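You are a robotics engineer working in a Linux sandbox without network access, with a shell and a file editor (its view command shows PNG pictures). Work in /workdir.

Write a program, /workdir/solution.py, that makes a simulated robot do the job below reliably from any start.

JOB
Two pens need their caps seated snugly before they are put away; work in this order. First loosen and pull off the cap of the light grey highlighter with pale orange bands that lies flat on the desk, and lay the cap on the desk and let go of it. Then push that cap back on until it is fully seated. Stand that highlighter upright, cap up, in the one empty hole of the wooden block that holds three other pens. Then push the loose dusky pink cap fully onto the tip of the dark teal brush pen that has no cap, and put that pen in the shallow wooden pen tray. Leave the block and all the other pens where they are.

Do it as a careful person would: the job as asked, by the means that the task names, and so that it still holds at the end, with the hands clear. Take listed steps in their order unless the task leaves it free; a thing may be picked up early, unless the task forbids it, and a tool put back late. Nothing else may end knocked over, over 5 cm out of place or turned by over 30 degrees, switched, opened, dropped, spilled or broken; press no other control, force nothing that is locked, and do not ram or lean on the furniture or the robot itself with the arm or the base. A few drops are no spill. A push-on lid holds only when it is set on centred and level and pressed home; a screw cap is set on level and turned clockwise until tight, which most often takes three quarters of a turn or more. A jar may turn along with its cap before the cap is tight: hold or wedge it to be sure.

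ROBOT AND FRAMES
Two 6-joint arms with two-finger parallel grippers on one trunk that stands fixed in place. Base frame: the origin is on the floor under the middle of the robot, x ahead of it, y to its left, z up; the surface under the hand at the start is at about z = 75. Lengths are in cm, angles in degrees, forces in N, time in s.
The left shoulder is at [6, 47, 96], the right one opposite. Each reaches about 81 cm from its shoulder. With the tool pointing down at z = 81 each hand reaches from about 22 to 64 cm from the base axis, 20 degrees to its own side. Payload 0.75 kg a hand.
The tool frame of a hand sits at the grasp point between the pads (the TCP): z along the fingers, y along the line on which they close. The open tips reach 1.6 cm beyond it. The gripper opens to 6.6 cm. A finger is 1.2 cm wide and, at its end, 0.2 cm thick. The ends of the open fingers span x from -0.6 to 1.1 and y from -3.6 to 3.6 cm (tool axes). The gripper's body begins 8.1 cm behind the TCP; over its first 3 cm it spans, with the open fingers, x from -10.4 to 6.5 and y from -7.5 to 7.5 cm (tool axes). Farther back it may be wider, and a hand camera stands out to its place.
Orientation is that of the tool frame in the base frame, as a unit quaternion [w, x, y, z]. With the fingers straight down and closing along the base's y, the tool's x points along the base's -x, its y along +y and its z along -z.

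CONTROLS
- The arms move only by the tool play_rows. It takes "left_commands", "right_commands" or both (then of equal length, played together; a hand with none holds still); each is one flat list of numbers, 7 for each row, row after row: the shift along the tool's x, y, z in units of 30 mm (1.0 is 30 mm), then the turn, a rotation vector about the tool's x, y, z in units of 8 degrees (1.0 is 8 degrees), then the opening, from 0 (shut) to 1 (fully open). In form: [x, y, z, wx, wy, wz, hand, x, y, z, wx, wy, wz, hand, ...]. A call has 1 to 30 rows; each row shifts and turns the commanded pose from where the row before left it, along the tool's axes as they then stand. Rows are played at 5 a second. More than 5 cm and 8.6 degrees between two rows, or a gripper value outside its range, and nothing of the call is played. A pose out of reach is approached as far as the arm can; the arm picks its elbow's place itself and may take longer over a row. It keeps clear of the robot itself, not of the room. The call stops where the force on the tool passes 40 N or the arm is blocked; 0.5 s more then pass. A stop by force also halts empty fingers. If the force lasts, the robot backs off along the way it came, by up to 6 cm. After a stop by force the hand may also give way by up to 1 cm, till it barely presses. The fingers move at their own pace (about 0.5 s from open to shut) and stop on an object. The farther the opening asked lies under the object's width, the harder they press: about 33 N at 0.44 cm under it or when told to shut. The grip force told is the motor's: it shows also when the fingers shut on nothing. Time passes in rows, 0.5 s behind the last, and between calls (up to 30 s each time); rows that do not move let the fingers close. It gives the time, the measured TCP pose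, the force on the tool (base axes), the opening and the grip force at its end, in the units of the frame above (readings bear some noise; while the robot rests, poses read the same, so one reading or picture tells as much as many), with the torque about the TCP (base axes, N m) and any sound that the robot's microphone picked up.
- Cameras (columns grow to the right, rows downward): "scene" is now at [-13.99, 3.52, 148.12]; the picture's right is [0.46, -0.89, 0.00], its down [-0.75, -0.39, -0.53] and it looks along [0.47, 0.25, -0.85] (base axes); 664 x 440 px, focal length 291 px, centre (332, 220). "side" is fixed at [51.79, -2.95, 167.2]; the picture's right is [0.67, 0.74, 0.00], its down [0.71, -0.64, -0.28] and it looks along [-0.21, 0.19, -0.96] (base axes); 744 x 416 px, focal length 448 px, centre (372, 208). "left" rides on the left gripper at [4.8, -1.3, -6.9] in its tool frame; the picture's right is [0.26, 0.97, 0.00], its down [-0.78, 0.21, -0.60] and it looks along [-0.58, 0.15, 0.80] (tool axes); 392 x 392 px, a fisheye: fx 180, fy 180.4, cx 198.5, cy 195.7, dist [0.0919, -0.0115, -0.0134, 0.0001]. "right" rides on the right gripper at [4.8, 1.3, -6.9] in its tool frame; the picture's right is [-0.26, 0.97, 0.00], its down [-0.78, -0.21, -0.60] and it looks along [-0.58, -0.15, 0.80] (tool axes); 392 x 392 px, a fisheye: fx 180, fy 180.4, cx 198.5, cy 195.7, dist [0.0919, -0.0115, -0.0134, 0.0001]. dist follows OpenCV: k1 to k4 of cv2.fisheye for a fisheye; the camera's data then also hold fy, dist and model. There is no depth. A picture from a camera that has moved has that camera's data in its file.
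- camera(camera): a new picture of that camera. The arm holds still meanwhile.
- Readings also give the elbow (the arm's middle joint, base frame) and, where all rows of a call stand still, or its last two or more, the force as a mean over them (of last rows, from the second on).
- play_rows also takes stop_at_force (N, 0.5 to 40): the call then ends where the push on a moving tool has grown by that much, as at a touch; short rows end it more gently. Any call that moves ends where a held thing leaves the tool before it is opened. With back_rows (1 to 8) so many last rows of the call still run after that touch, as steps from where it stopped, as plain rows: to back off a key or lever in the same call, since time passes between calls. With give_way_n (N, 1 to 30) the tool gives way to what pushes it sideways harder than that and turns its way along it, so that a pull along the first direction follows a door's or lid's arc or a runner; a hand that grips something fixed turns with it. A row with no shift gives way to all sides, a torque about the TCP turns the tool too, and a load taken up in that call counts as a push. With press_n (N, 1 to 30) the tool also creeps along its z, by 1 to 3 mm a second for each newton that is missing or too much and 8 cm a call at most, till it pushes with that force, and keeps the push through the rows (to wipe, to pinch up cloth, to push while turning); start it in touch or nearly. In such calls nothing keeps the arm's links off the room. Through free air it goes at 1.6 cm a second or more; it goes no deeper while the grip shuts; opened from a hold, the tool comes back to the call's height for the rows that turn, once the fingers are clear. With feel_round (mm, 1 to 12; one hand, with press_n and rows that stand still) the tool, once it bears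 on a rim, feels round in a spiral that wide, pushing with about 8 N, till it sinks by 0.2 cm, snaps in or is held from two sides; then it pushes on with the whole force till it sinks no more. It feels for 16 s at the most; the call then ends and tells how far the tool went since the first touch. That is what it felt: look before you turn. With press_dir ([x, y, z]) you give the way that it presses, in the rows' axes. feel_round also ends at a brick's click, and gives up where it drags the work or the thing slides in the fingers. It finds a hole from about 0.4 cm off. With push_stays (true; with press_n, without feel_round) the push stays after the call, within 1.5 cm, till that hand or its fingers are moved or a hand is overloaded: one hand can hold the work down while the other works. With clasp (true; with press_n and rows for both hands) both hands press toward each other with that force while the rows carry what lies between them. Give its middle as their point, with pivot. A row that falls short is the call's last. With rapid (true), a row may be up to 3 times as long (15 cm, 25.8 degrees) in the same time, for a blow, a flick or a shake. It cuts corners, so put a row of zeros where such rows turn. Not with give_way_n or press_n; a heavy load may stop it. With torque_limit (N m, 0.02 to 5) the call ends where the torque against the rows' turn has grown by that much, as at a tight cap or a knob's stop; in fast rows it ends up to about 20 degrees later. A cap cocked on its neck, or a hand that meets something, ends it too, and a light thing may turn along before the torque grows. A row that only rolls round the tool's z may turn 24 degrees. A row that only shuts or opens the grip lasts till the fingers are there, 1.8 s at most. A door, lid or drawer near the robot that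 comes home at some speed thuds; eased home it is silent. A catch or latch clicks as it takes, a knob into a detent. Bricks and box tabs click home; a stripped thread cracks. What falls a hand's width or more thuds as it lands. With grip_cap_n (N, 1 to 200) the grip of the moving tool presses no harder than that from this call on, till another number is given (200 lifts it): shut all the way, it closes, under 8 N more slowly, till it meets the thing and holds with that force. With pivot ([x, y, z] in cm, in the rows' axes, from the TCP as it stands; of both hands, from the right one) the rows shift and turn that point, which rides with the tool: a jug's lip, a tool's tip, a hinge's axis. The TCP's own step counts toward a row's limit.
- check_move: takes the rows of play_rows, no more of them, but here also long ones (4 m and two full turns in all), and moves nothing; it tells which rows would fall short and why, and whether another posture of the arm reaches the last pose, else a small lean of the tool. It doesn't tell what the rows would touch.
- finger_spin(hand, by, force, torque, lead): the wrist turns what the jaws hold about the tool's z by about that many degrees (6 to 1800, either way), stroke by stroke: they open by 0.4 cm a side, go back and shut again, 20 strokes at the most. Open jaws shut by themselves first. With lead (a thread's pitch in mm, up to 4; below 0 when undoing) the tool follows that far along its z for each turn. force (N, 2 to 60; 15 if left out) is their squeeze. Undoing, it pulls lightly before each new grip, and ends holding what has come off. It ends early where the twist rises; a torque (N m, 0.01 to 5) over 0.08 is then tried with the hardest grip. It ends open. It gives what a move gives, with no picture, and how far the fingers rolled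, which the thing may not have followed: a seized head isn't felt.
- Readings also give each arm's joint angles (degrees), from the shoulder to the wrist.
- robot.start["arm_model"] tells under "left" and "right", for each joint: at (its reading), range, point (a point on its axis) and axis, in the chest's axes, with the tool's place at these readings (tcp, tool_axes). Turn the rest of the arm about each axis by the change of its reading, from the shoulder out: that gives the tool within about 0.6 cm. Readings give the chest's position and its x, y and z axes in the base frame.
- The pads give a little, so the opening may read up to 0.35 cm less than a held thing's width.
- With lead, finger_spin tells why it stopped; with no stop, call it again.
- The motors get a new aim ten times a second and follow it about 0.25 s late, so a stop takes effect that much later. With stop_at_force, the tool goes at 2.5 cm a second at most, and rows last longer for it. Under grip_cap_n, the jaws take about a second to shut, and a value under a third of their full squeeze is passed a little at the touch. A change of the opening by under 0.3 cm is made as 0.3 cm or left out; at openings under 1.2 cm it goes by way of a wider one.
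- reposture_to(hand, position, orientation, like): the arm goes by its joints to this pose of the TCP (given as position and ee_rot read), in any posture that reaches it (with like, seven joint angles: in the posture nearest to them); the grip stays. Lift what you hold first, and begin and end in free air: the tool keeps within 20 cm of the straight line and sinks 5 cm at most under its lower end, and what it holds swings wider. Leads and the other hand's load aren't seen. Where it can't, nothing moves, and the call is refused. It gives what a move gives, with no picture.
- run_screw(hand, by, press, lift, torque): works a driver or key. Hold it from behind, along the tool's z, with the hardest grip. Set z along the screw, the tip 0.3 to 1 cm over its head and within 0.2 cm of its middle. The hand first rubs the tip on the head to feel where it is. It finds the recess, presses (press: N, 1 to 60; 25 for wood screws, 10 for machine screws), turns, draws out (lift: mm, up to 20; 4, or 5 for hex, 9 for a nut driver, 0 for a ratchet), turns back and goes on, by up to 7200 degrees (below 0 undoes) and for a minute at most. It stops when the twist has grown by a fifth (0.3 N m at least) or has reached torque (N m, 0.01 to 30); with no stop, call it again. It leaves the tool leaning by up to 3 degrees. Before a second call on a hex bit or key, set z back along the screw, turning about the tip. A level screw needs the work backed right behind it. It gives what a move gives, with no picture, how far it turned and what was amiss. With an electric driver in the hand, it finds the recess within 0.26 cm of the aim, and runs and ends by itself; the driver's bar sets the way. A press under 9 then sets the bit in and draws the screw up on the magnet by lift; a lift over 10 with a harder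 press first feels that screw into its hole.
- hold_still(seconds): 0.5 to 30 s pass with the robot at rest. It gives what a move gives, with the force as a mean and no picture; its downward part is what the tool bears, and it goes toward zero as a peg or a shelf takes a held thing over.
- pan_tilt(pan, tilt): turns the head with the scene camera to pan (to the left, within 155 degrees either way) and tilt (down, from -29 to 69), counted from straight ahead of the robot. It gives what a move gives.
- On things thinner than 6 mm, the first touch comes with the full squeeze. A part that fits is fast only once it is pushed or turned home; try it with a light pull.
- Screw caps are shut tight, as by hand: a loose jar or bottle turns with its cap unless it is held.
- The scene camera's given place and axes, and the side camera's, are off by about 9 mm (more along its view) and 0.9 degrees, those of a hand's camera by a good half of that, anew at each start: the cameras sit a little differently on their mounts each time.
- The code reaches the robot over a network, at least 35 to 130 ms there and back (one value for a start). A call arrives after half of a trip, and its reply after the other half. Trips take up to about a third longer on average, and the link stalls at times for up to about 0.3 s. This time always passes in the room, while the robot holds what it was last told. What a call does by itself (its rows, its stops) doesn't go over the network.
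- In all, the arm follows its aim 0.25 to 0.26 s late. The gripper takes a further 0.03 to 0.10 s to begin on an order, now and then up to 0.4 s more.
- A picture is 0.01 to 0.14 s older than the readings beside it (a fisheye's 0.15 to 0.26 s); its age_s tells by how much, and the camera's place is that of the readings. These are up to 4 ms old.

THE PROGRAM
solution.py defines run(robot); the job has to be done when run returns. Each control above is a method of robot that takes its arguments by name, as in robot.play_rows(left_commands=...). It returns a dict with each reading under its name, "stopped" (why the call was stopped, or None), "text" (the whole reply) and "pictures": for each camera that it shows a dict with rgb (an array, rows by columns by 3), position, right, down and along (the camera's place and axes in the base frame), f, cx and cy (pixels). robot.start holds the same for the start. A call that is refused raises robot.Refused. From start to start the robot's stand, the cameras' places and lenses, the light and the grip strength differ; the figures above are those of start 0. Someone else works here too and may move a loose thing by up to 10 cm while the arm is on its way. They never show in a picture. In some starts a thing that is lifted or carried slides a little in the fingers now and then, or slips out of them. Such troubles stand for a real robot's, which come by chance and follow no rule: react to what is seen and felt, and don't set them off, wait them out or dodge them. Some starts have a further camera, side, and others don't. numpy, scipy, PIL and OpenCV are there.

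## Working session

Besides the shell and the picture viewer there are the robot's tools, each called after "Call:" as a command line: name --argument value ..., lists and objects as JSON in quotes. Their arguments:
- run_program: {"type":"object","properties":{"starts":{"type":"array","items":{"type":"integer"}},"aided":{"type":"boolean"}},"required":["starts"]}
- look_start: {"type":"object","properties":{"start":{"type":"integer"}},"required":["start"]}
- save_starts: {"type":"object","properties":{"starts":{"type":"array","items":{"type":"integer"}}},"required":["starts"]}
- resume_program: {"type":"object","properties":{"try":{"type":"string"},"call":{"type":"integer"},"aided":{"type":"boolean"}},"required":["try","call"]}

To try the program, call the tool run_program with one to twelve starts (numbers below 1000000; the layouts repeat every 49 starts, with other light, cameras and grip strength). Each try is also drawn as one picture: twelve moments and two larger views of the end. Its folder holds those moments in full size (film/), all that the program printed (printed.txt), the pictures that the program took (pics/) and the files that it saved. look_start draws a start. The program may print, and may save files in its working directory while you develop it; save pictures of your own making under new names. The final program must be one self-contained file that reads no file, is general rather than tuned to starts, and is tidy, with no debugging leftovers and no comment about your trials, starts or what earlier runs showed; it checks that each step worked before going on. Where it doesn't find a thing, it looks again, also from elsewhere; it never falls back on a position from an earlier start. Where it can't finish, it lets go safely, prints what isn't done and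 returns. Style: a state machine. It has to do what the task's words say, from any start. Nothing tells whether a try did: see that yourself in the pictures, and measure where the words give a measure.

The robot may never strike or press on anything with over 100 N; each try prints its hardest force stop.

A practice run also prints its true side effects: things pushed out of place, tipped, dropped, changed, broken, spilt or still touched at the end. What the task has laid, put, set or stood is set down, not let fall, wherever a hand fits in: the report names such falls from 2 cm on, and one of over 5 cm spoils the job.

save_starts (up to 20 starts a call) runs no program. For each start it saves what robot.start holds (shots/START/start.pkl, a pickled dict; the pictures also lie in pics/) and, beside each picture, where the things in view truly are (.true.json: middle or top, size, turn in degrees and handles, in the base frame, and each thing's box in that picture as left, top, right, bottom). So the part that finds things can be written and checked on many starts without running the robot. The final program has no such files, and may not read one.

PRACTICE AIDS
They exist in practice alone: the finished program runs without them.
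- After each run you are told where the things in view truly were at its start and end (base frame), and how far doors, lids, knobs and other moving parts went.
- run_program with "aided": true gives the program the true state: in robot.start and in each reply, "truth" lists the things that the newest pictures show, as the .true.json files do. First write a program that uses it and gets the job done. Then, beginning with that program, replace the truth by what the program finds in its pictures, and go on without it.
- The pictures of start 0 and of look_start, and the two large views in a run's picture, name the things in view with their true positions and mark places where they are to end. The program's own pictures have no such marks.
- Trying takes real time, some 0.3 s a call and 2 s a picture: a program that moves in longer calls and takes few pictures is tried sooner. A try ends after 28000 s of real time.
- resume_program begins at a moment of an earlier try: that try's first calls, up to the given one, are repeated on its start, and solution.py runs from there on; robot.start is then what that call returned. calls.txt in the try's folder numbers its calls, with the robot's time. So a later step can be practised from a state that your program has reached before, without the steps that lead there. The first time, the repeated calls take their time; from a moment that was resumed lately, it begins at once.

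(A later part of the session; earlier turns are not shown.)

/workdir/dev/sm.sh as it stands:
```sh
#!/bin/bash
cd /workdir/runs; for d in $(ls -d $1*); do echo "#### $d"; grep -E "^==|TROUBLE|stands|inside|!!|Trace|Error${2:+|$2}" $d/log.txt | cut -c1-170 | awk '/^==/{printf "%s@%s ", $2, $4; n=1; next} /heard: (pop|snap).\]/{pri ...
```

Call:
run_program --starts '[14,23,24,25,26,27]' --aided true

```text
start 14: the program ran to its end; ended at 984 s after 524 calls; force stops 0; side effects: none; picture: runs/024_start14/film.png
truly, at the start (base frame, cm): apricot highlighter middle [54.2, -8.0, 75.6], turned -90.0 degrees; marker stand's hole top [52.0, -0.9, 75.4], turned -90.0 degrees; rose brush pen middle [54.1, 18.0, 75.5], turned -90.0 degrees; pen tray top [33.0, 21.0, 75.5], turned -90.0 degrees; black fineliner cap middle [51.9, 6.9, 87.2], turned 0.0 degrees; cocoa brush pen middle [32.6, 23.4, 76.0], turned -90.0 degrees; mist brush pen middle [32.7, 21.3, 76.0], turned -90.0 degrees; cocoa pen cap middle [40.1, 23.4, 76.1], turned -90.0 degrees; sky brush pen middle [32.5, 25.4, 76.0], turned -90.0 degrees; sepia fineliner cap middle [51.9, 4.3, 87.2], turned 0.0 degrees; mist pen cap middle [40.2, 21.3, 76.1], turned -90.0 degrees; sky pen cap middle [40.0, 25.4, 76.1], turned -90.0 degrees; brick brush pen middle [32.5, 19.3, 76.0], turned -90.0 degrees; brick pen cap middle [40.0, 19.3, 76.1], turned -90.0 degrees; plum brush pen middle [32.7, 27.5, 76.0], turned -90.0 degrees; plum pen cap middle [40.2, 27.5, 76.1], turned -90.0 degrees
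truly, at the end (base frame, cm): apricot highlighter middle [52.0, -0.7, 81.6], turned -14.0 degrees; marker stand's hole top [52.0, -0.8, 75.4], turned -90.0 degrees; rose brush pen middle [33.7, 13.9, 76.1], turned -110.0 degrees; pen tray top [33.0, 21.0, 75.5], turned -90.0 degrees; moss brush pen middle [32.5, 31.6, 76.0], turned -90.0 degrees; coral brush pen middle [32.6, 29.5, 76.0], turned -90.0 degrees; moss pen cap middle [40.0, 31.6, 76.1], turned -90.0 degrees; plum brush pen middle [32.7, 27.5, 76.0], turned -90.0 degrees; coral pen cap middle [40.1, 29.5, 76.1], turned -90.0 degrees; sky brush pen middle [32.5, 25.4, 76.0], turned -90.0 degrees; plum pen cap middle [40.2, 27.5, 76.1], turned -90.0 degrees; cocoa brush pen middle [32.6, 23.4, 76.0], turned -90.0 degrees; sky pen cap middle [40.0, 25.4, 76.1], turned -90.0 degrees; mist brush pen middle [32.7, 21.3, 76.0], turned -90.0 degrees; eraser middle [25.0, -23.0, 75.6], turned -90.0 degrees; cocoa pen cap middle [40.1, 23.4, 76.1], turned -90.0 degrees
truly, parts that move: print key slides from 0 (shut) to 2 (open) mm: -0 at the start, -0 to -0 on the way, -0 at the end; label printer's power key slides from 0 (shut) to 2 (open) mm: -0 at the start, -0 to -0 on the way, -0 at the end; cassette flap turns from 0 (shut) to 110 (open) degrees: -0 at the start, -0 to -0 on the way, -0 at the end
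recap: the left arm fell short
recover: the left arm fell short

start 23: the program ran to its end; ended at 1076 s after 567 calls; force stops 1, the hardest at 40 N; side effects: none; picture: runs/024_start23/film.png
truly, at the start (base frame, cm): apricot highlighter middle [54.2, -8.0, 75.6], turned -90.0 degrees; marker stand's hole top [52.0, -0.9, 75.4], turned -90.0 degrees; rose brush pen middle [54.0, 18.0, 75.5], turned -90.0 degrees; pen tray top [33.0, 21.0, 75.5], turned -90.0 degrees; black fineliner cap middle [51.9, 6.9, 87.2], turned 0.0 degrees; sepia fineliner cap middle [51.9, 4.3, 87.2], turned 0.0 degrees; brick pen cap middle [40.0, 19.3, 76.1], turned -90.0 degrees; mist pen cap middle [40.2, 21.3, 76.1], turned -90.0 degrees; brick brush pen middle [32.5, 19.3, 76.0], turned -90.0 degrees; mist brush pen middle [32.7, 21.3, 76.0], turned -90.0 degrees; cocoa pen cap middle [40.1, 23.4, 76.1], turned -90.0 degrees; cocoa brush pen middle [32.6, 23.4, 76.0], turned -90.0 degrees; sky pen cap middle [40.0, 25.4, 76.1], turned -90.0 degrees; pen tray middle [33.0, 21.0, 75.8], turned -90.0 degrees; sky brush pen middle [32.5, 25.4, 76.0], turned -90.0 degrees; blush highlighter cap middle [51.9, 1.7, 87.2], turned 0.0 degrees
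truly, at the end (base frame, cm): apricot highlighter middle [53.2, -1.8, 81.6], turned -46.0 degrees; marker stand's hole top [53.1, -1.7, 75.4], turned -85.0 degrees; rose brush pen middle [32.9, 13.3, 76.1], turned 109.0 degrees; pen tray top [33.0, 21.0, 75.5], turned -90.0 degrees; moss brush pen middle [32.5, 31.6, 76.0], turned -90.0 degrees; coral brush pen middle [32.6, 29.5, 76.0], turned -90.0 degrees; plum brush pen middle [32.7, 27.5, 76.0], turned -90.0 degrees; moss pen cap middle [40.0, 31.6, 76.1], turned -90.0 degrees; coral pen cap middle [40.1, 29.5, 76.1], turned -90.0 degrees; sky brush pen middle [32.5, 25.4, 76.0], turned -90.0 degrees; plum pen cap middle [40.2, 27.5, 76.1], turned -90.0 degrees; cocoa brush pen middle [32.6, 23.4, 76.0], turned -90.0 degrees; sky pen cap middle [40.0, 25.4, 76.1], turned -90.0 degrees; mist brush pen middle [32.7, 21.3, 76.0], turned -90.0 degrees; cocoa pen cap middle [40.1, 23.4, 76.1], turned -90.0 degrees; eraser middle [25.0, -23.0, 75.6], turned -90.0 degrees
truly, parts that move: print key slides from 0 (shut) to 2 (open) mm: -0 at the start, -0 to -0 on the way, -0 at the end; label printer's power key slides from 0 (shut) to 2 (open) mm: -0 at the start, -0 to -0 on the way, -0 at the end; cassette flap turns from 0 (shut) to 110 (open) degrees: -0 at the start, -0 to -0 on the way, -0 at the end
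recap: the left arm cannot reach that far
recap: a move was stopped: stopped in row 11 (left hand): the force on the tool passed its limit at 40 N (the readings are from after the stop) (hand on the other arm); the commanded pose is now the measured one

start 24: the program ran to its end; ended at 826 s after 375 calls; force stops 0; side effects: none; picture: runs/024_start24/film.png
truly, at the start (base frame, cm): apricot highlighter middle [54.2, -3.0, 75.6], turned -90.0 degrees; marker stand's hole top [52.0, 4.1, 75.4], turned -90.0 degrees; rose brush pen middle [54.0, 23.0, 75.5], turned -90.0 degrees; pen tray top [33.0, 26.0, 75.5], turned -90.0 degrees; sky pen cap middle [40.0, 30.4, 76.1], turned -90.0 degrees; cocoa pen cap middle [40.1, 28.4, 76.1], turned -90.0 degrees; plum pen cap middle [40.2, 32.5, 76.1], turned -90.0 degrees; mist pen cap middle [40.2, 26.3, 76.1], turned -90.0 degrees; brick pen cap middle [40.0, 24.3, 76.1], turned -90.0 degrees; coral pen cap middle [40.1, 34.5, 76.1], turned -90.0 degrees; black fineliner cap middle [51.9, 11.9, 87.2], turned 0.0 degrees; moss pen cap middle [40.0, 36.6, 76.1], turned -90.0 degrees; cocoa brush pen middle [32.6, 28.4, 76.0], turned -90.0 degrees; sky brush pen middle [32.5, 30.4, 76.0], turned -90.0 degrees; plum brush pen middle [32.7, 32.5, 76.0], turned -90.0 degrees; mist brush pen middle [32.7, 26.3, 76.0], turned -90.0 degrees
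truly, at the end (base frame, cm): apricot highlighter middle [51.8, 3.9, 81.6], turned -79.0 degrees; marker stand's hole top [51.8, 3.9, 75.4], turned -91.0 degrees; rose brush pen middle [33.6, 18.7, 76.1], turned -109.0 degrees; pen tray top [33.0, 26.0, 75.5], turned -90.0 degrees; moss brush pen middle [32.5, 36.6, 76.0], turned -90.0 degrees; coral brush pen middle [32.6, 34.5, 76.0], turned -90.0 degrees; plum brush pen middle [32.7, 32.5, 76.0], turned -90.0 degrees; moss pen cap middle [40.0, 36.6, 76.1], turned -90.0 degrees; sky brush pen middle [32.5, 30.4, 76.0], turned -90.0 degrees; coral pen cap middle [40.1, 34.5, 76.1], turned -90.0 degrees; cocoa brush pen middle [32.6, 28.4, 76.0], turned -90.0 degrees; plum pen cap middle [40.2, 32.5, 76.1], turned -90.0 degrees; sky pen cap middle [40.0, 30.4, 76.1], turned -90.0 degrees; mist brush pen middle [32.7, 26.3, 76.0], turned -90.0 degrees; cocoa pen cap middle [40.1, 28.4, 76.1], turned -90.0 degrees; pen tray middle [33.0, 26.0, 75.8], turned -90.0 degrees
truly, parts that move: print key slides from 0 (shut) to 2 (open) mm: -0 at the start, -0 to -0 on the way, -0 at the end; label printer's power key slides from 0 (shut) to 2 (open) mm: -0 at the start, -0 to -0 on the way, -0 at the end; cassette flap turns from 0 (shut) to 110 (open) degrees: -0 at the start, -0 to -0 on the way, -0 at the end
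put_in_tray: the left arm fell short

start 25: the program ran to its end; ended at 682 s after 326 calls; force stops 0; side effects: none; picture: runs/024_start25/film.png
truly, at the start (base frame, cm): apricot highlighter middle [54.2, -13.0, 75.6], turned -90.0 degrees; marker stand's hole top [52.0, -5.9, 75.4], turned -90.0 degrees; rose brush pen middle [54.0, 13.0, 75.5], turned -90.0 degrees; pen tray top [33.0, 16.0, 75.5], turned -90.0 degrees; sky pen cap middle [40.0, 20.4, 76.1], turned -90.0 degrees; cocoa pen cap middle [40.1, 18.4, 76.1], turned -90.0 degrees; plum pen cap middle [40.2, 22.5, 76.1], turned -90.0 degrees; sky brush pen middle [32.5, 20.4, 76.0], turned -90.0 degrees; mist pen cap middle [40.2, 16.3, 76.1], turned -90.0 degrees; coral pen cap middle [40.1, 24.5, 76.1], turned -90.0 degrees; cocoa brush pen middle [32.6, 18.4, 76.0], turned -90.0 degrees; plum brush pen middle [32.7, 22.5, 76.0], turned -90.0 degrees; mist brush pen middle [32.7, 16.3, 76.0], turned -90.0 degrees; coral brush pen middle [32.6, 24.5, 76.0], turned -90.0 degrees; brick pen cap middle [40.0, 14.3, 76.1], turned -90.0 degrees; moss pen cap middle [40.0, 26.6, 76.1], turned -90.0 degrees
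truly, at the end (base frame, cm): apricot highlighter middle [52.1, -6.0, 81.6], turned -28.0 degrees; marker stand's hole top [52.0, -5.9, 75.4], turned -90.0 degrees; rose brush pen middle [32.6, 8.1, 76.1], turned 108.0 degrees; pen tray top [33.0, 16.0, 75.5], turned -90.0 degrees; moss brush pen middle [32.5, 26.6, 76.0], turned -90.0 degrees; eraser middle [25.0, -28.0, 75.6], turned -90.0 degrees; coral brush pen middle [32.6, 24.5, 76.0], turned -90.0 degrees; moss pen cap middle [40.0, 26.6, 76.1], turned -90.0 degrees; plum brush pen middle [32.7, 22.5, 76.0], turned -90.0 degrees; coral pen cap middle [40.1, 24.5, 76.1], turned -90.0 degrees; sky brush pen middle [32.5, 20.4, 76.0], turned -90.0 degrees; plum pen cap middle [40.2, 22.5, 76.1], turned -90.0 degrees; cocoa brush pen middle [32.6, 18.4, 76.0], turned -90.0 degrees; sky pen cap middle [40.0, 20.4, 76.1], turned -90.0 degrees; cocoa pen cap middle [40.1, 18.4, 76.1], turned -90.0 degrees; mist brush pen middle [32.7, 16.3, 76.0], turned -90.0 degrees
truly, parts that move: print key slides from 0 (shut) to 2 (open) mm: -0 at the start, -0 to -0 on the way, -0 at the end; label printer's power key slides from 0 (shut) to 2 (open) mm: -0 at the start, -0 to -0 on the way, -0 at the end; cassette flap turns from 0 (shut) to 110 (open) degrees: -0 at the start, -0 to -0 on the way, -0 at the end

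start 26: the program ran to its end; ended at 838 s after 441 calls; force stops 2, the hardest at 40 N; side effects: none; picture: runs/024_start26/film.png
truly, at the start (base frame, cm): apricot highlighter middle [54.2, -8.0, 75.6], turned -90.0 degrees; marker stand's hole top [52.0, -0.9, 75.4], turned -90.0 degrees; rose brush pen middle [54.0, 18.0, 75.5], turned -90.0 degrees; pen tray top [33.0, 21.0, 75.5], turned -90.0 degrees; black fineliner cap middle [51.9, 6.9, 87.2], turned 0.0 degrees; brick pen cap middle [40.0, 19.3, 76.1], turned -90.0 degrees; sepia fineliner cap middle [51.9, 4.3, 87.2], turned 0.0 degrees; mist pen cap middle [40.2, 21.3, 76.1], turned -90.0 degrees; cocoa pen cap middle [40.1, 23.4, 76.1], turned -90.0 degrees; brick brush pen middle [32.5, 19.3, 76.0], turned -90.0 degrees; mist brush pen middle [32.7, 21.3, 76.0], turned -90.0 degrees; sky pen cap middle [40.0, 25.4, 76.1], turned -90.0 degrees; cocoa brush pen middle [32.6, 23.4, 76.0], turned -90.0 degrees; pen tray middle [33.0, 21.0, 75.8], turned -90.0 degrees; sky brush pen middle [32.5, 25.4, 76.0], turned -90.0 degrees; plum pen cap middle [40.2, 27.5, 76.1], turned -90.0 degrees
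truly, at the end (base frame, cm): apricot highlighter middle [52.2, -1.0, 81.6], turned -9.0 degrees; marker stand's hole top [52.2, -0.9, 75.4], turned -89.0 degrees; rose brush pen middle [32.6, 13.3, 76.1], turned 108.0 degrees; pen tray top [33.0, 21.0, 75.5], turned -90.0 degrees; moss brush pen middle [32.5, 31.6, 76.0], turned -90.0 degrees; coral brush pen middle [32.6, 29.5, 76.0], turned -90.0 degrees; plum brush pen middle [32.7, 27.5, 76.0], turned -90.0 degrees; moss pen cap middle [40.0, 31.6, 76.1], turned -90.0 degrees; coral pen cap middle [40.1, 29.5, 76.1], turned -90.0 degrees; sky brush pen middle [32.5, 25.4, 76.0], turned -90.0 degrees; plum pen cap middle [40.2, 27.5, 76.1], turned -90.0 degrees; cocoa brush pen middle [32.6, 23.4, 76.0], turned -90.0 degrees; sky pen cap middle [40.0, 25.4, 76.1], turned -90.0 degrees; mist brush pen middle [32.7, 21.3, 76.0], turned -90.0 degrees; eraser middle [25.0, -23.0, 75.6], turned -90.0 degrees; cocoa pen cap middle [40.1, 23.4, 76.1], turned -90.0 degrees
truly, parts that move: print key slides from 0 (shut) to 2 (open) mm: -0 at the start, -0 to -0 on the way, -0 at the end; label printer's power key slides from 0 (shut) to 2 (open) mm: -0 at the start, -0 to -0 on the way, -0 at the end; cassette flap turns from 0 (shut) to 110 (open) degrees: -0 at the start, -0 to -0 on the way, -0 at the end
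uncap: the left arm fell short

start 27: the program ran to its end; ended at 755 s after 384 calls; force stops 0; side effects: none; picture: runs/024_start27/film.png
truly, at the start (base frame, cm): apricot highlighter middle [54.2, -13.0, 75.6], turned -90.0 degrees; marker stand's hole top [52.0, -5.9, 75.4], turned -90.0 degrees; rose brush pen middle [54.0, 13.0, 75.5], turned -90.0 degrees; pen tray top [33.0, 16.0, 75.5], turned -90.0 degrees; brick brush pen middle [32.5, 14.3, 76.0], turned -90.0 degrees; mist brush pen middle [32.7, 16.3, 76.0], turned -90.0 degrees; cocoa brush pen middle [32.6, 18.4, 76.0], turned -90.0 degrees; pen tray middle [33.0, 16.0, 75.8], turned -90.0 degrees; sky brush pen middle [32.5, 20.4, 76.0], turned -90.0 degrees; brick pen cap middle [40.0, 14.3, 76.1], turned -90.0 degrees; mist pen cap middle [40.2, 16.3, 76.1], turned -90.0 degrees; plum brush pen middle [32.7, 22.5, 76.0], turned -90.0 degrees; cocoa pen cap middle [40.1, 18.4, 76.1], turned -90.0 degrees; black fineliner cap middle [51.9, 1.9, 87.2], turned 0.0 degrees; sky pen cap middle [40.0, 20.4, 76.1], turned -90.0 degrees; coral brush pen middle [32.6, 24.5, 76.0], turned -90.0 degrees
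truly, at the end (base frame, cm): apricot highlighter middle [52.1, -5.9, 81.6], turned 20.0 degrees; marker stand's hole top [52.0, -5.9, 75.4], turned -90.0 degrees; rose brush pen middle [33.8, 8.8, 76.1], turned -110.0 degrees; pen tray top [33.0, 16.0, 75.5], turned -90.0 degrees; moss brush pen middle [32.5, 26.6, 76.0], turned -90.0 degrees; eraser middle [25.0, -28.0, 75.6], turned -90.0 degrees; coral brush pen middle [32.6, 24.5, 76.0], turned -90.0 degrees; moss pen cap middle [40.0, 26.6, 76.1], turned -90.0 degrees; plum brush pen middle [32.7, 22.5, 76.0], turned -90.0 degrees; coral pen cap middle [40.1, 24.5, 76.1], turned -90.0 degrees; sky brush pen middle [32.5, 20.4, 76.0], turned -90.0 degrees; plum pen cap middle [40.2, 22.5, 76.1], turned -90.0 degrees; bookmark ribbon middle [51.9, 36.1, 75.1], its own corners [[55.2, 36.6, 75.6], [55.0, 37.4, 75.6], [48.6, 35.6, 75.0], [48.9, 34.8, 75.0]], 100% lying open; cocoa brush pen middle [32.6, 18.4, 76.0], turned -90.0 degrees; sky pen cap middle [40.0, 20.4, 76.1], turned -90.0 degrees; mist brush pen middle [32.7, 16.3, 76.0], turned -90.0 degrees
truly, parts that move: print key slides from 0 (shut) to 2 (open) mm: -0 at the start, -0 to -0 on the way, -0 at the end; cassette flap turns from 0 (shut) to 110 (open) degrees: -0 at the start, -0 to -0 on the way, -0 at the end; label printer's power key slides from 0 (shut) to 2 (open) mm: -0 at the start, -0 to -0 on the way, -0 at the end
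```

```bash
cd /workdir/dev; ls; wc -l p_*.py; ./sm.sh 024 | head -200
```

```text
an1.py
an10.py
an11.py
an2.py
an3.py
an4.py
an5.py
an6.py
an7.py
an8.py
an9.py
bak1
base.py
build.sh
dbg.py
e1.py
e2.py
e3.py
e4.py
e5.py
e6.py
e7.py
ed.py
fing.pkl
fing.py
fing2.py
fing3.py
it.sh
kin.py
lib.py
mont.py
old_see.py
old_shape.py
p_arm.py
p_cap.py
p_find.py
p_geom.py
p_job.py
p_put.py
p_see.py
p_shape.py
p_work.py
rp.py
shifts.json
sm.sh
t1.py
t10.py
t11.py
t12.py
t13.py
t14.py
t15.py
t16.py
t2.out
t2.py
t3.py
t4.py
t5.py
t6.py
t7.py
t8.out
t8.py
t9.py
v1.py
v2.py
x1.py
x2.py
  284 p_arm.py
  163 p_cap.py
  219 p_find.py
  191 p_geom.py
  207 p_job.py
  173 p_put.py
  191 p_see.py
  127 p_shape.py
  287 p_work.py
 1842 total
#### 024_start14
prepare@0 survey@4 uncap@6 pop' lay_cap@57 recap@72 
  !! SHORT 106 left hand : row 4 (row 4: joint 6 at its end (1 is at the shoulder); short by 0.6 cm and 1.0 degrees)
  TROUBLE 106 the left arm fell short
recover@106 
  !! SHORT 108 left hand : row 7 (row 7: joint 6 at its end (1 is at the shoulder); short by 0.9 cm and 1.0 degrees)
  TROUBLE 108 the left arm fell short
recover@108 clear@150 survey@150 recap@152 snap stand@338 
  stands 375 held 0.08 [-0.07 -0.    0.02]
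  stands 400 free 0.58 [ 0.2   0.06 -0.01]
clear@400 survey@403 cap_brush@405 
  TROUBLE 442 the left arm cannot reach that far
snap put_in_tray@493 
  TROUBLE 494 the left arm cannot reach that far
  TROUBLE 494 the left arm cannot reach that far
  TROUBLE 494 the left arm cannot reach that far
  inside True [0.83 1.23] true [33.7, 13.9, 76.1] y-110.0 t89
clear@516 inspect@517 
  stands 521 free 0.57 [ 0.14  0.05 -0.02]
  stands 522 free 0.57 [ 0.22  0.07 -0.01]
clear@522 
#### 024_start23
prepare@0 survey@4 uncap@6 pop' lay_cap@57 recap@73 
  TROUBLE 114 the left arm cannot reach that far
recover@114 clear@157 survey@157 recap@159 
  !! 187 play_rows stopped in row 11 (left hand): the force on the tool passed its limit at 40 N (the readings are from after the stop) (hand on the other arm); the comma
  TROUBLE 187 a move was stopped: stopped in row 11 (left hand): the force on the tool passed its limit at 40 N (the readings are from after the stop) (hand on the other 
recover@187 clear@207 survey@207 recap@209 snap stand@347 
  stands 385 held 0.07 [-0.32  0.15 -0.02]
  stands 427 free 0.67 [ 0.06  0.01 -0.03]
clear@427 survey@431 cap_brush@433 snap put_in_tray@537 
  inside True [0.39 0.76] true [32.9, 13.3, 76.1] y109.0 t90
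clear@558 inspect@560 
  stands 564 free 0.67 [ 0.32 -0.19 -0.03]
  stands 565 free 0.7 [ 0.22  0.02 -0.  ]
clear@565 
#### 024_start24
prepare@0 survey@4 uncap@6 pop' lay_cap@61 recap@80 snap stand@138 
  stands 179 held 0.03 [ 0.2  -0.01 -0.07]
  stands 204 free 0.66 [0.11 0.02 0.05]
clear@204 survey@207 cap_brush@209 
  TROUBLE 247 the left arm cannot reach that far
snap put_in_tray@294 
  TROUBLE 295 the left arm cannot reach that far
  !! SHORT 296 left hand : row 13 (row 13: joint 6 at its end (1 is at the shoulder); short by 1.7 cm and 1.0 degrees)
  TROUBLE 296 the left arm fell short
recover@296 clear@326 survey@326 put_in_tray@328 
  inside True [0.81 1.07] true [33.6, 18.7, 76.1] y-109.0 t89
clear@367 inspect@368 
  stands 372 free 0.67 [0.1  0.04 0.05]
  stands 373 free 0.67 [0.11 0.04 0.01]
clear@373 
#### 024_start25
prepare@0 survey@4 uncap@6 pop' lay_cap@58 recap@77 snap stand@142 
  stands 182 held 0.08 [ 0.36 -0.23  0.02]
  stands 207 free 0.59 [0.06 0.02 0.01]
clear@207 survey@211 cap_brush@213 
  TROUBLE 248 the left arm cannot reach that far
snap put_in_tray@295 
  inside True [0.56 0.83] true [32.6, 8.1, 76.1] y108.0 t90
clear@317 inspect@319 
  stands 323 free 0.62 [ 0.05 -0.08 -0.03]
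  stands 324 free 0.6 [ 0.07 -0.12  0.01]
clear@324 
#### 024_start26
prepare@0 survey@4 uncap@6 
  !! SHORT 35 left hand : row 7 (row 7: joint 6 at its end (1 is at the shoulder); short by 0.4 cm and 1.0 degrees)
  TROUBLE 35 the left arm fell short
recover@35 clear@58 survey@58 uncap@60 pop' lay_cap@107 recap@125 
  !! 238 play_rows stopped in row 2 (left hand): the force on the tool passed its limit at 40 N (the readings are from after the stop); the commanded pose is now the meas
  TROUBLE 238 a move was stopped: stopped in row 2 (left hand): the force on the tool passed its limit at 40 N (the readings are from after the stop); the commanded pose 
  !! 248 play_rows stopped in row 2 (left hand): the force on the tool passed its limit at 40 N (the readings are from after the stop); the commanded pose is now the meas
  TROUBLE 248 a move was stopped: stopped in row 2 (left hand): the force on the tool passed its limit at 40 N (the readings are from after the stop); the commanded pose 
snap stand@265 
  stands 305 held 0.03 [ 0.06 -0.01 -0.01]
  stands 326 free 0.66 [ 0.09 -0.04 -0.  ]
clear@326 survey@330 cap_brush@332 snap put_in_tray@412 
  inside True [0.63 0.94] true [32.6, 13.3, 76.1] y108.0 t90
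clear@432 inspect@434 
  stands 438 free 0.61 [ 0.4  -0.22  0.01]
  stands 439 free 0.65 [ 0.16 -0.07  0.  ]
clear@439 
#### 024_start27
prepare@0 survey@4 uncap@6 pop' lay_cap@56 recap@73 snap stand@194 
  stands 235 held 0.04 [ 0.07 -0.05 -0.01]
  stands 259 free 0.54 [ 0.12  0.12 -0.03]
clear@259 survey@263 cap_brush@265 snap put_in_tray@354 
  inside True [0.68 0.96] true [33.8, 8.8, 76.1] y-110.0 t90
clear@376 inspect@377 
  stands 381 free 0.54 [ 0.09 -0.   -0.02]
  stands 382 free 0.52 [ 0.23  0.03 -0.03]
clear@382 
```

```bash
cd /workdir/dev; cat p_geom.py p_arm.py
```

```text
"""Caps a highlighter and a brush pen, and puts them away.

The head camera finds the things. All fine work is done by sight of the hand cameras, which fit the outlines of the
things to their pictures. The state machine is the class Job, at the end.
"""
from collections import Counter, namedtuple
from contextlib import suppress
from itertools import product

import cv2
import numpy as np
from scipy import ndimage
from scipy.spatial.transform import Rotation

SIDES = ("left", "right")
EX, EY, UP = np.eye(3)
PINCH = np.array([0.35, 0.0, 1.15])  # where a rod's axis passes between the fingertips, in the tool's frame
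rad = np.radians


def norm(v):
    return float(np.linalg.norm(v))


def unit(v):
    v = np.asarray(v, float)
    return v / (np.linalg.norm(v, axis=-1, keepdims=True) + 1e-12)


def across(v, axis):
    """The part of v that is square to the unit vector axis."""
    return v - axis * (v @ axis)


def heading(degrees):
    return np.array([np.cos(rad(degrees)), np.sin(rad(degrees)), 0.0])


def angle_between(a, b):
    return float(np.degrees(np.arccos(np.clip(unit(a) @ unit(b), -1, 1))))


def rotation(vector):
    return cv2.Rodrigues(np.asarray(vector, float))[0]


def rotation_vector(matrix):
    return Rotation.from_matrix(matrix).as_rotvec()


def turning(a, b):
    """The smallest rotation that takes direction a to direction b."""
    return rotation(unit(np.cross(a, b)) * rad(angle_between(a, b)))


class Pose:
    """A place p and an orientation R."""

    def __init__(self, p, R):
        self.p, self.R = np.array(p, float), np.array(R, float)

    def __mul__(self, other):
        return Pose(self.point(other.p), self.R @ other.R)

    def inverse(self):
        return Pose(-self.R.T @ self.p, self.R.T)

    def point(self, local):
        return np.asarray(local, float) @ self.R.T + self.p

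    def local(self, point):
        return (np.asarray(point, float) - self.p) @ self.R

    def shifted(self, by):
        return Pose(self.p + by, self.R)

    def turned(self, by, about):
        return Pose(about + by @ (self.p - about), by @ self.R)

    def towards(self, other, share):
        turn = rotation_vector(self.R.T @ other.R)
        return Pose(self.p + share * (other.p - self.p), self.R @ rotation(share * turn))

    def gap(self, other):
        """Distance in cm and in degrees."""
        return norm(other.p - self.p), np.degrees(norm(rotation_vector(self.R.T @ other.R)))


HERE = Pose(np.zeros(3), np.eye(3))


class Chain:
    """Kinematics of one arm, in the base frame."""

    WEIGHTS = np.array([1, 1, 1, 20, 20, 20.0])

    def __init__(self, start, side):
        model = start["arm_model"][side]
        chest = Pose(start["chest position"], np.array(start["chest axes"], float).T)
        self.used = [i for i, axis in enumerate(model["axis"]) if norm(axis) > 0.5]
        self.at = rad(np.array(model["at"])[self.used])
        self.limits = rad(np.array(model["range"])[self.used])
        self.points = chest.point(np.array(model["point"])[self.used])
        self.axes = unit(np.array(model["axis"])[self.used] @ chest.R.T)
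        axes = Rotation.from_matrix(np.array(model["tool_axes"]).T).as_matrix()
        self.tool = chest * Pose(model["tcp"], axes)

    def links(self, q):
        """The tool's pose, and a point on and the axis of every joint."""
        R, t, points, axes = np.eye(3), np.zeros(3), [], []
        for axis, point, turn in zip(self.axes, self.points, q - self.at):
            points.append(R @ point + t)
            axes.append(R @ axis)
            step = rotation(axis * turn)
            t, R = t + R @ (point - step @ point), R @ step
        return Pose(t, R) * self.tool, np.array(points), np.array(axes)

    def pose(self, q):
        return self.links(q)[0]

    def jacobian(self, q):
        pose, points, axes = self.links(q)
        return pose, np.vstack([np.cross(axes, pose.p - points).T, axes.T])

    def solve(self, goal, q):
        """Joint angles for a pose, iterated from q, and what is left of the error."""
        q = np.array(q, float)
        for _ in range(40):
            pose, J = self.jacobian(q)
            error = np.r_[goal.p - pose.p, rotation_vector(goal.R @ pose.R.T)] * self.WEIGHTS
            if norm(error) < 1e-3:
                break
            J = J * self.WEIGHTS[:, None]
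            step = np.linalg.solve(J.T @ J + np.eye(6) * min(4.0, error @ error + 1e-3), J.T @ error)
            q += step * min(1.0, 0.5 / np.abs(step).max())
        return q, norm(error)

    def posture(self, goal):
        """The elbow-up, wrist-down joint angles for a pose, or None where it is out of reach."""
        shoulder, wrist = self.points[1], goal.point(self.tool.local(self.points[4]))
        out, was = wrist - shoulder, self.points[4] - shoulder
        if norm(out) > norm(self.points[2] - shoulder) + norm(self.points[4] - self.points[2]):
            return None
        swing = np.arctan2(np.cross(was, out)[2], was[:2] @ out[:2]) * self.axes[0][2]
        q = np.array([self.at[0] + swing, rad(30), rad(70), 0.0, rad(60), 0.0])
        turn = self.pose(q).R.T @ goal.R
        q[5] = np.arctan2(turn[1, 0] - turn[0, 1], turn[0, 0] + turn[1, 1]) * np.sign(self.axes[5] @ self.tool.R[:, 2])
        q, error = self.solve(goal, q)
        if q[4] < 0:
            q, error = self.solve(goal, q * [1, 1, 1, 1, -1, 1] + [0, 0, 0, np.pi, 0, np.pi])
        return (q + np.pi) % (2 * np.pi) - np.pi if error < 0.05 else None

    def margin(self, q):
        """Degrees left to the nearest joint limit, stretched elbow or straight wrist."""
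        if q is None:
            return -90.0
        to_limits = min((q - self.limits[:, 0]).min(), (self.limits[:, 1] - q).min())
        return float(np.degrees(min(to_limits, q[2] - rad(22), q[4] - rad(15))))


def grasp_frame(axis, approach, lean):
    """Tool axes for holding a rod whose axis points to the camera's side, that end leading by lean degrees."""
    approach = unit(across(np.asarray(approach, float), axis))
    z = np.cos(rad(lean)) * approach + np.sin(rad(lean)) * axis
    x = np.cos(rad(lean)) * axis - np.sin(rad(lean)) * approach
    return np.column_stack([x, np.cross(z, x), z])


def camera_pose(picture):
    axes = np.array([picture["right"], picture["down"], picture["along"]], float).T
    return Pose(picture["position"], Rotation.from_matrix(axes).as_matrix())


def level(place, degrees):
    """A pose that is only turned about the vertical."""
    return Pose(place, rotation(UP * rad(degrees)))


def upright(pose, up):
    """The same rod, with its z axis rolled towards a direction."""
    x = pose.R[:, 0]
    z = unit(across(up, x))
    return Pose(pose.p, np.column_stack([x, np.cross(z, x), z]))


def rolled(pose, degrees):
    return pose * Pose(np.zeros(3), rotation(EX * rad(degrees)))


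def slid(pose, by):
    return pose.shifted(by * pose.R[:, 0])


# ---------------------------------------------------------------- moving

DESK = 75.0
STICTION = rad([0.12, 0.95, 0.35, 0.12, 0.2, 0.12])
STIFFNESS = 100 * np.array([110, 200, 200, 55, 55, 55.0])  # N cm per radian
FINGER_BALLS = np.array([(0.35, 0.2, 1.1, 0.55), (0.2, 0.7, -0.5, 1.0), (0, 1.2, -2.2, 1.4), (0, 1.8, -4.6, 2.0)])
HAND_BALLS = np.array([(0, -5.5, -9.5, 2.3), (0, 0, -9.5, 2.3), (0, 5.5, -9.5, 2.3), (4.8, 0, -8.8, 2.8),
                       (-5.5, 0, -10, 1.6), (-9.0, 0, -9.5, 1.7), (0, 0, -14, 4.0)])
LEEWAY = np.array([4.5, 4.0, 5.0])  # to obstacles, to the other arm and to the desk
DETOURS = ((0, 0), (3, 0), (0, 5), (6, 0), (4, 8), (10, 0), (14, 0), (10, 10), (18, 0), (22, 0), (20, 16))  # up, aside
PARKING = np.array([30, 0, 100.0])
OWN_STAND = (Pose([-11, 0, 42], np.eye(3)), np.array([30, 70, 42.0]))


class Trouble(Exception):
    """A step did not work out."""


class Stopped(Trouble):
    """The robot has ended a move early."""


class Arm:
    """One arm: what it reads, what it was last told, and what it holds."""

    def __init__(self, start, side):
        self.side, self.chain = side, Chain(start, side)
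        self.outward = EY if side == "left" else -EY
        self.read(start)
        self.aim = self.q.copy()
        self.learnt = np.zeros((2, 6))
        self.opening = 1.0
        self.bias = HERE  # where the hand truly is, seen from where it is read
        self.mount = self.pose.inverse() * camera_pose(start["pictures"][side])
        self.load = None

    @property
    def hand(self):
        return self.pose * self.bias

    def read(self, reply):
        side = self.side
        w, x, y, z = reply[side + "_ee_rot"]
        self.pose = Pose(reply[side + "_position"], Rotation.from_quat([x, y, z, w]).as_matrix())
        self.q = self.chain.solve(self.pose, rad(np.array(reply[side + "_joint angles"])[self.chain.used]))[0]
        self.width = reply[side + "_gripper_width"]

    def balls(self, q, width=None, loaded=True):
        """Balls (x, y, z, radius) that cover the forearm, the hand and what it holds."""
        pose, points, _ = self.chain.links(q)
        fingers = FINGER_BALLS + [0, (self.width if width is None else width) / 2, 0, 0]
        own = np.vstack([fingers, fingers * [1, -1, 1, 1], HAND_BALLS])
        if self.load and loaded:
            own = np.vstack([own, self.load.balls(self.load.hold)])
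        forearm = np.c_[np.linspace(points[4], points[2], 6), np.full(6, 4.0)]
        return np.vstack([np.c_[pose.point(own[:, :3]), own[:, 3]], forearm])

    def rows(self, aims):
        """Rows of play_rows that take the commanded pose through these joint angles."""
        rows, pose = [], self.chain.pose(self.aim)
        for q in aims:
            following = self.chain.pose(q)
            step = pose.inverse() * following
            rows.append([*(step.p / 3.0), *(np.degrees(rotation_vector(step.R)) / 8.0), self.opening])
            pose = following
        return rows

    def line(self, q, goal):
        """Joint angles along the straight way from q to a pose as read."""
        start, path = self.chain.pose(q), [q]
        far, turn = start.gap(goal)
        count = int(max(far / 1.5, turn / 5.0, min(far / 0.3, 5))) + 1
        for k in range(1, count + 1):
            q, error = self.chain.solve(start.towards(goal, k / count), path[-1])
            if error > 0.1 or self.chain.margin(q) < -10:
                raise Trouble(f"the {self.side} arm cannot reach that far")
            path.append(q)
        return path

    def band(self, q):
        """How far the command must lie under and over each joint's angle before the joint gives."""
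        points = self.chain.links(q)[1]
        load = norm((points[4] - points[1])[:2]) - 31.0
        band = np.array([-STICTION, STICTION]) + self.learnt
        band[:, 1] -= load * rad([0.055, 0.028])
        return band

    def rest(self, q, push=(0, 0, 0)):
        """The command under which the joints stay at q while the hand exerts a force."""
        return q + self.band(q).mean(axis=0) + np.asarray(push) @ self.chain.jacobian(q)[1][:3] / STIFFNESS

    def aims_along(self, path):
        """Commands that first take up each joint's friction and then lead it by that, so that it follows the path."""
        aims, rates = [], self.rates(path)
        for q, rate in zip([path[0]] + path, [rates[0]] * 2 + list(rates)):
            low, high = self.band(q)
            aims.append(q + low + (high - low) * np.clip(0.5 + rate / rad(0.08), 0, 1))
        return aims

    @staticmethod
    def rates(path):
        return np.diff(path, axis=0) * min(len(path) - 1, 6)

    def learn(self, path):
        """Adjusts the friction band by how far the joints fell short of a path's end."""
        short = np.clip(path[-1] - self.q, -rad(0.8), rad(0.8))
        for joint, (last, whole) in enumerate(zip(self.rates(path)[-1], path[-1] - path[0])):
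            if joint not in (1, 2):
                self.learnt[:, joint] += 0.35 * short[joint]
            elif abs(last) > rad(0.04):
                stuck = abs(whole) > rad(0.1) and abs(self.q[joint] - path[0][joint]) < 0.35 * abs(whole)
                self.learnt[int(last > 0), joint] += 0.6 * short[joint] + stuck * np.sign(last) * rad(0.12)
        middle, half = self.learnt.mean(axis=0), (self.learnt[1] - self.learnt[0]) / 2
        self.learnt = middle + np.outer([-1, 1], np.clip(half, -0.5 * STICTION, STICTION))


def ball_gap(some, others):
    return float((np.linalg.norm(some[:, None, :3] - others[:, :3], axis=2) - some[:, 3:] - others[:, 3]).min())


def box_gap(balls, pose, half):
    out = np.abs(pose.local(balls[:, :3])) - half
    return float((np.linalg.norm(np.maximum(out, 0), axis=1) + np.minimum(out.max(1), 0) - balls[:, 3]).min())


def height(balls):
    return float((balls[:, 2] - balls[:, 3]).min()) - DESK


class Rig:
    """Moves the arms by their readings, making up for friction and give in the joints."""

    def __init__(self, robot, boxes):
        self.robot, self.boxes = robot, boxes
        self.left, self.right = self.arms = [Arm(robot.start, side) for side in SIDES]
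        self.sounds = ""
        self.berth = 1.5  # cm kept from the robot's own stand

    def other(self, arm):
        return self.right if arm is self.left else self.left

    def read(self, reply):
        for arm in self.arms:
            arm.read(reply)
        self.sounds += "".join(line for line in reply["text"].splitlines() if line.startswith("heard"))
        return reply

    def room(self, balls, but=None):
        gaps = [box_gap(balls, *box) for name, box in self.boxes.items() if name != but]
        return min(box_gap(balls, *OWN_STAND) - self.berth, *gaps)

    def play(self, aims):
        """Plays lists of commanded joint angles, {arm: aims}."""
        count = max(len(path) for path in aims.values())
        aims = {arm: [arm.aim] + list(path) + [path[-1]] * (count - len(path)) for arm, path in aims.items()}
        fine = {arm: [] for arm in aims}
        for k in range(count):
            gaps = [arm.chain.pose(path[k]).gap(arm.chain.pose(path[k + 1])) for arm, path in aims.items()]
            parts = int(max(max(far / 3.0, turn / 7.0) for far, turn in gaps)) + 1
            for arm, path in aims.items():
                fine[arm] += list(np.linspace(path[k], path[k + 1], parts + 1)[1:])
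        for first in range(0, len(next(iter(fine.values()))), 30):
            commands = {arm.side + "_commands": np.ravel(arm.rows(path[first:first + 30])).tolist()
                        for arm, path in fine.items()}
            reply = self.read(self.robot.play_rows(**commands))
            self.account({arm: path[first:first + 30][-1] for arm, path in fine.items()}, reply)

    def account(self, aims, reply):
        """Notes where the commands now stand. After a stop or a row out of reach they are where the arm is."""
        short = [arm for arm in aims if f"{arm.side} hand out of reach" in reply["text"]]
        for arm, aim in aims.items():
            arm.aim = arm.q + np.clip(0, *arm.band(arm.q)) if reply["stopped"] or arm in short else aim
        for arm in self.arms:
            if arm.load and arm.width < 0.4:
                raise Trouble(f"the {arm.load.name} slipped out of the fingers")
        if reply["stopped"]:
            raise Stopped(f"a move was stopped: {reply['stopped']}")
        if short:
            self.berth += 0.6 * ("robot's body" in reply["text"])
            raise Stopped(f"the {short[0].side} arm fell short")

    def follow(self, paths, free=True):
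        """Follows paths of joint angles, {arm: path}, and ends with the joints unloaded."""
        aims = {}
        for arm, path in paths.items():
            lead = arm.aims_along(path)
            aims[arm] = lead + [lead[-1], lead[-1], arm.rest(path[-1])]
        self.play(aims)
        if free:
            for arm, path in paths.items():
                arm.learn(path)

    def move(self, goals, within=0.3, tries=1, free=True):
        """Moves hands straight to poses, {arm: pose}, and corrects until they are read within so many cm."""
        for _ in range(tries):
            self.follow({arm: arm.line(arm.q, goal * arm.bias.inverse()) for arm, goal in goals.items()}, free)
            goals = {arm: goal for arm, goal in goals.items()
                     if norm(arm.hand.point(PINCH) - goal.point(PINCH)) > within}
            if not goals:
                break

    def travel(self, arm, goal):
        """Takes a hand to a distant pose, on the lowest way that stays clear of everything."""
        end, other = arm.chain.posture(goal), self.other(arm)
        if end is None:
            raise Trouble(f"the {arm.side} arm cannot reach that far")
        if ball_gap(arm.balls(end), other.balls(other.q)) < 1.5:
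            self.step_aside(other, arm.balls(end))
        others = other.balls(other.q)

        def shortfall(path):
            """By how much a path comes too near anything. Close to its ends it may be as near as they are."""
            balls = [arm.balls(q) for q in path]
            leeway = np.array([(self.room(now), ball_gap(now, others), height(now)) for now in balls])
            gone = np.array([[norm(now[0] - end[0]) for end in (balls[0], balls[-1])] for now in balls])
            needed = np.minimum(leeway[0] + 0.2 * gone[:, :1], leeway[-1] + 0.2 * gone[:, 1:])
            return float((np.minimum(needed, LEEWAY) - leeway).max())

        least, best = np.inf, None
        for lift, aside in DETOURS:
            by = lift * UP + aside * arm.outward
            try:
                out, back = arm.line(arm.q, arm.pose.shifted(by)), arm.line(end, goal.shifted(by))
            except Trouble:
                continue
            count = int(np.abs(back[-1] - out[-1]).max() / rad(6)) + 2
            path = out[:-1] + list(np.linspace(out[-1], back[-1], count)) + back[-2::-1]
            least, best = min((least, best), (shortfall(path), path), key=lambda way: way[0])
            if least < 0.4:
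                break
        if least > 2.5:
            raise Trouble(f"the {arm.side} arm has no clear way")
        arm.bias = HERE
        self.follow({arm: best})

    def step_aside(self, arm, balls):
        """Takes a hand out of the space that some balls fill."""
        for aside, back, lift in sorted(product((4, 8, 14, 22), (0, 8), (0, 5, 14)), key=norm):
            goal = arm.pose.shifted(aside * arm.outward - back * EX + lift * UP)
            q = arm.chain.posture(goal)
            if arm.chain.margin(q) > 0 and min(ball_gap(arm.balls(q), balls), self.room(arm.balls(q))) > 3:
                return self.travel(arm, goal)
        return self.park(arm)

    def withdraw(self, arm):
        """Draws an empty hand back from whatever may be between its fingers."""
        if height(arm.balls(arm.q)) < 12:
            self.grip(arm, max(6.6 * arm.opening, 2.8))
            with suppress(Stopped):
                self.move({arm: arm.hand.shifted(-5 * arm.hand.R[:, 2])}, free=False)

    def park(self, arm):
        goal = Pose(PARKING + 42 * arm.outward, grasp_frame(-EX, -UP, 0))
        if norm(arm.pose.p - goal.p) > 3:
            self.travel(arm, goal)

    def grip(self, arm, width):
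        opening = float(np.clip(width / 6.6, 0, 1))
        if opening != arm.opening:
            arm.opening = opening
            self.play({arm: [arm.aim] * 4})

    def touch_down(self, arm, goal, deepest):
        """Lowers a hand through a pose till it rests on something. Tells whether it met anything."""
        for below in np.arange(goal.p[2] - arm.hand.p[2] + 0.8, deepest, 0.45):
            aim, before = goal.shifted(-below * UP), arm.hand.p[2]
            self.move({arm: aim}, free=False)
            if arm.hand.p[2] - aim.p[2] > 0.35 and before - arm.hand.p[2] < 0.18 and below > -1.8:
                self.play({arm: [arm.rest(arm.q)]})
                return True
        return False

    def squeeze(self, pushes, forces, enough):
        """Both hands stay in place and exert a growing force, {arm: direction}, one step more than is enough."""
        stay, self.sounds = {arm: arm.q.copy() for arm in pushes}, ""
        with suppress(Stopped):
            for force in forces:
                reached = enough()
                self.play({arm: [arm.rest(stay[arm], force * way)] * 2 for arm, way in pushes.items()})
                if reached:
                    break
        return enough()
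```

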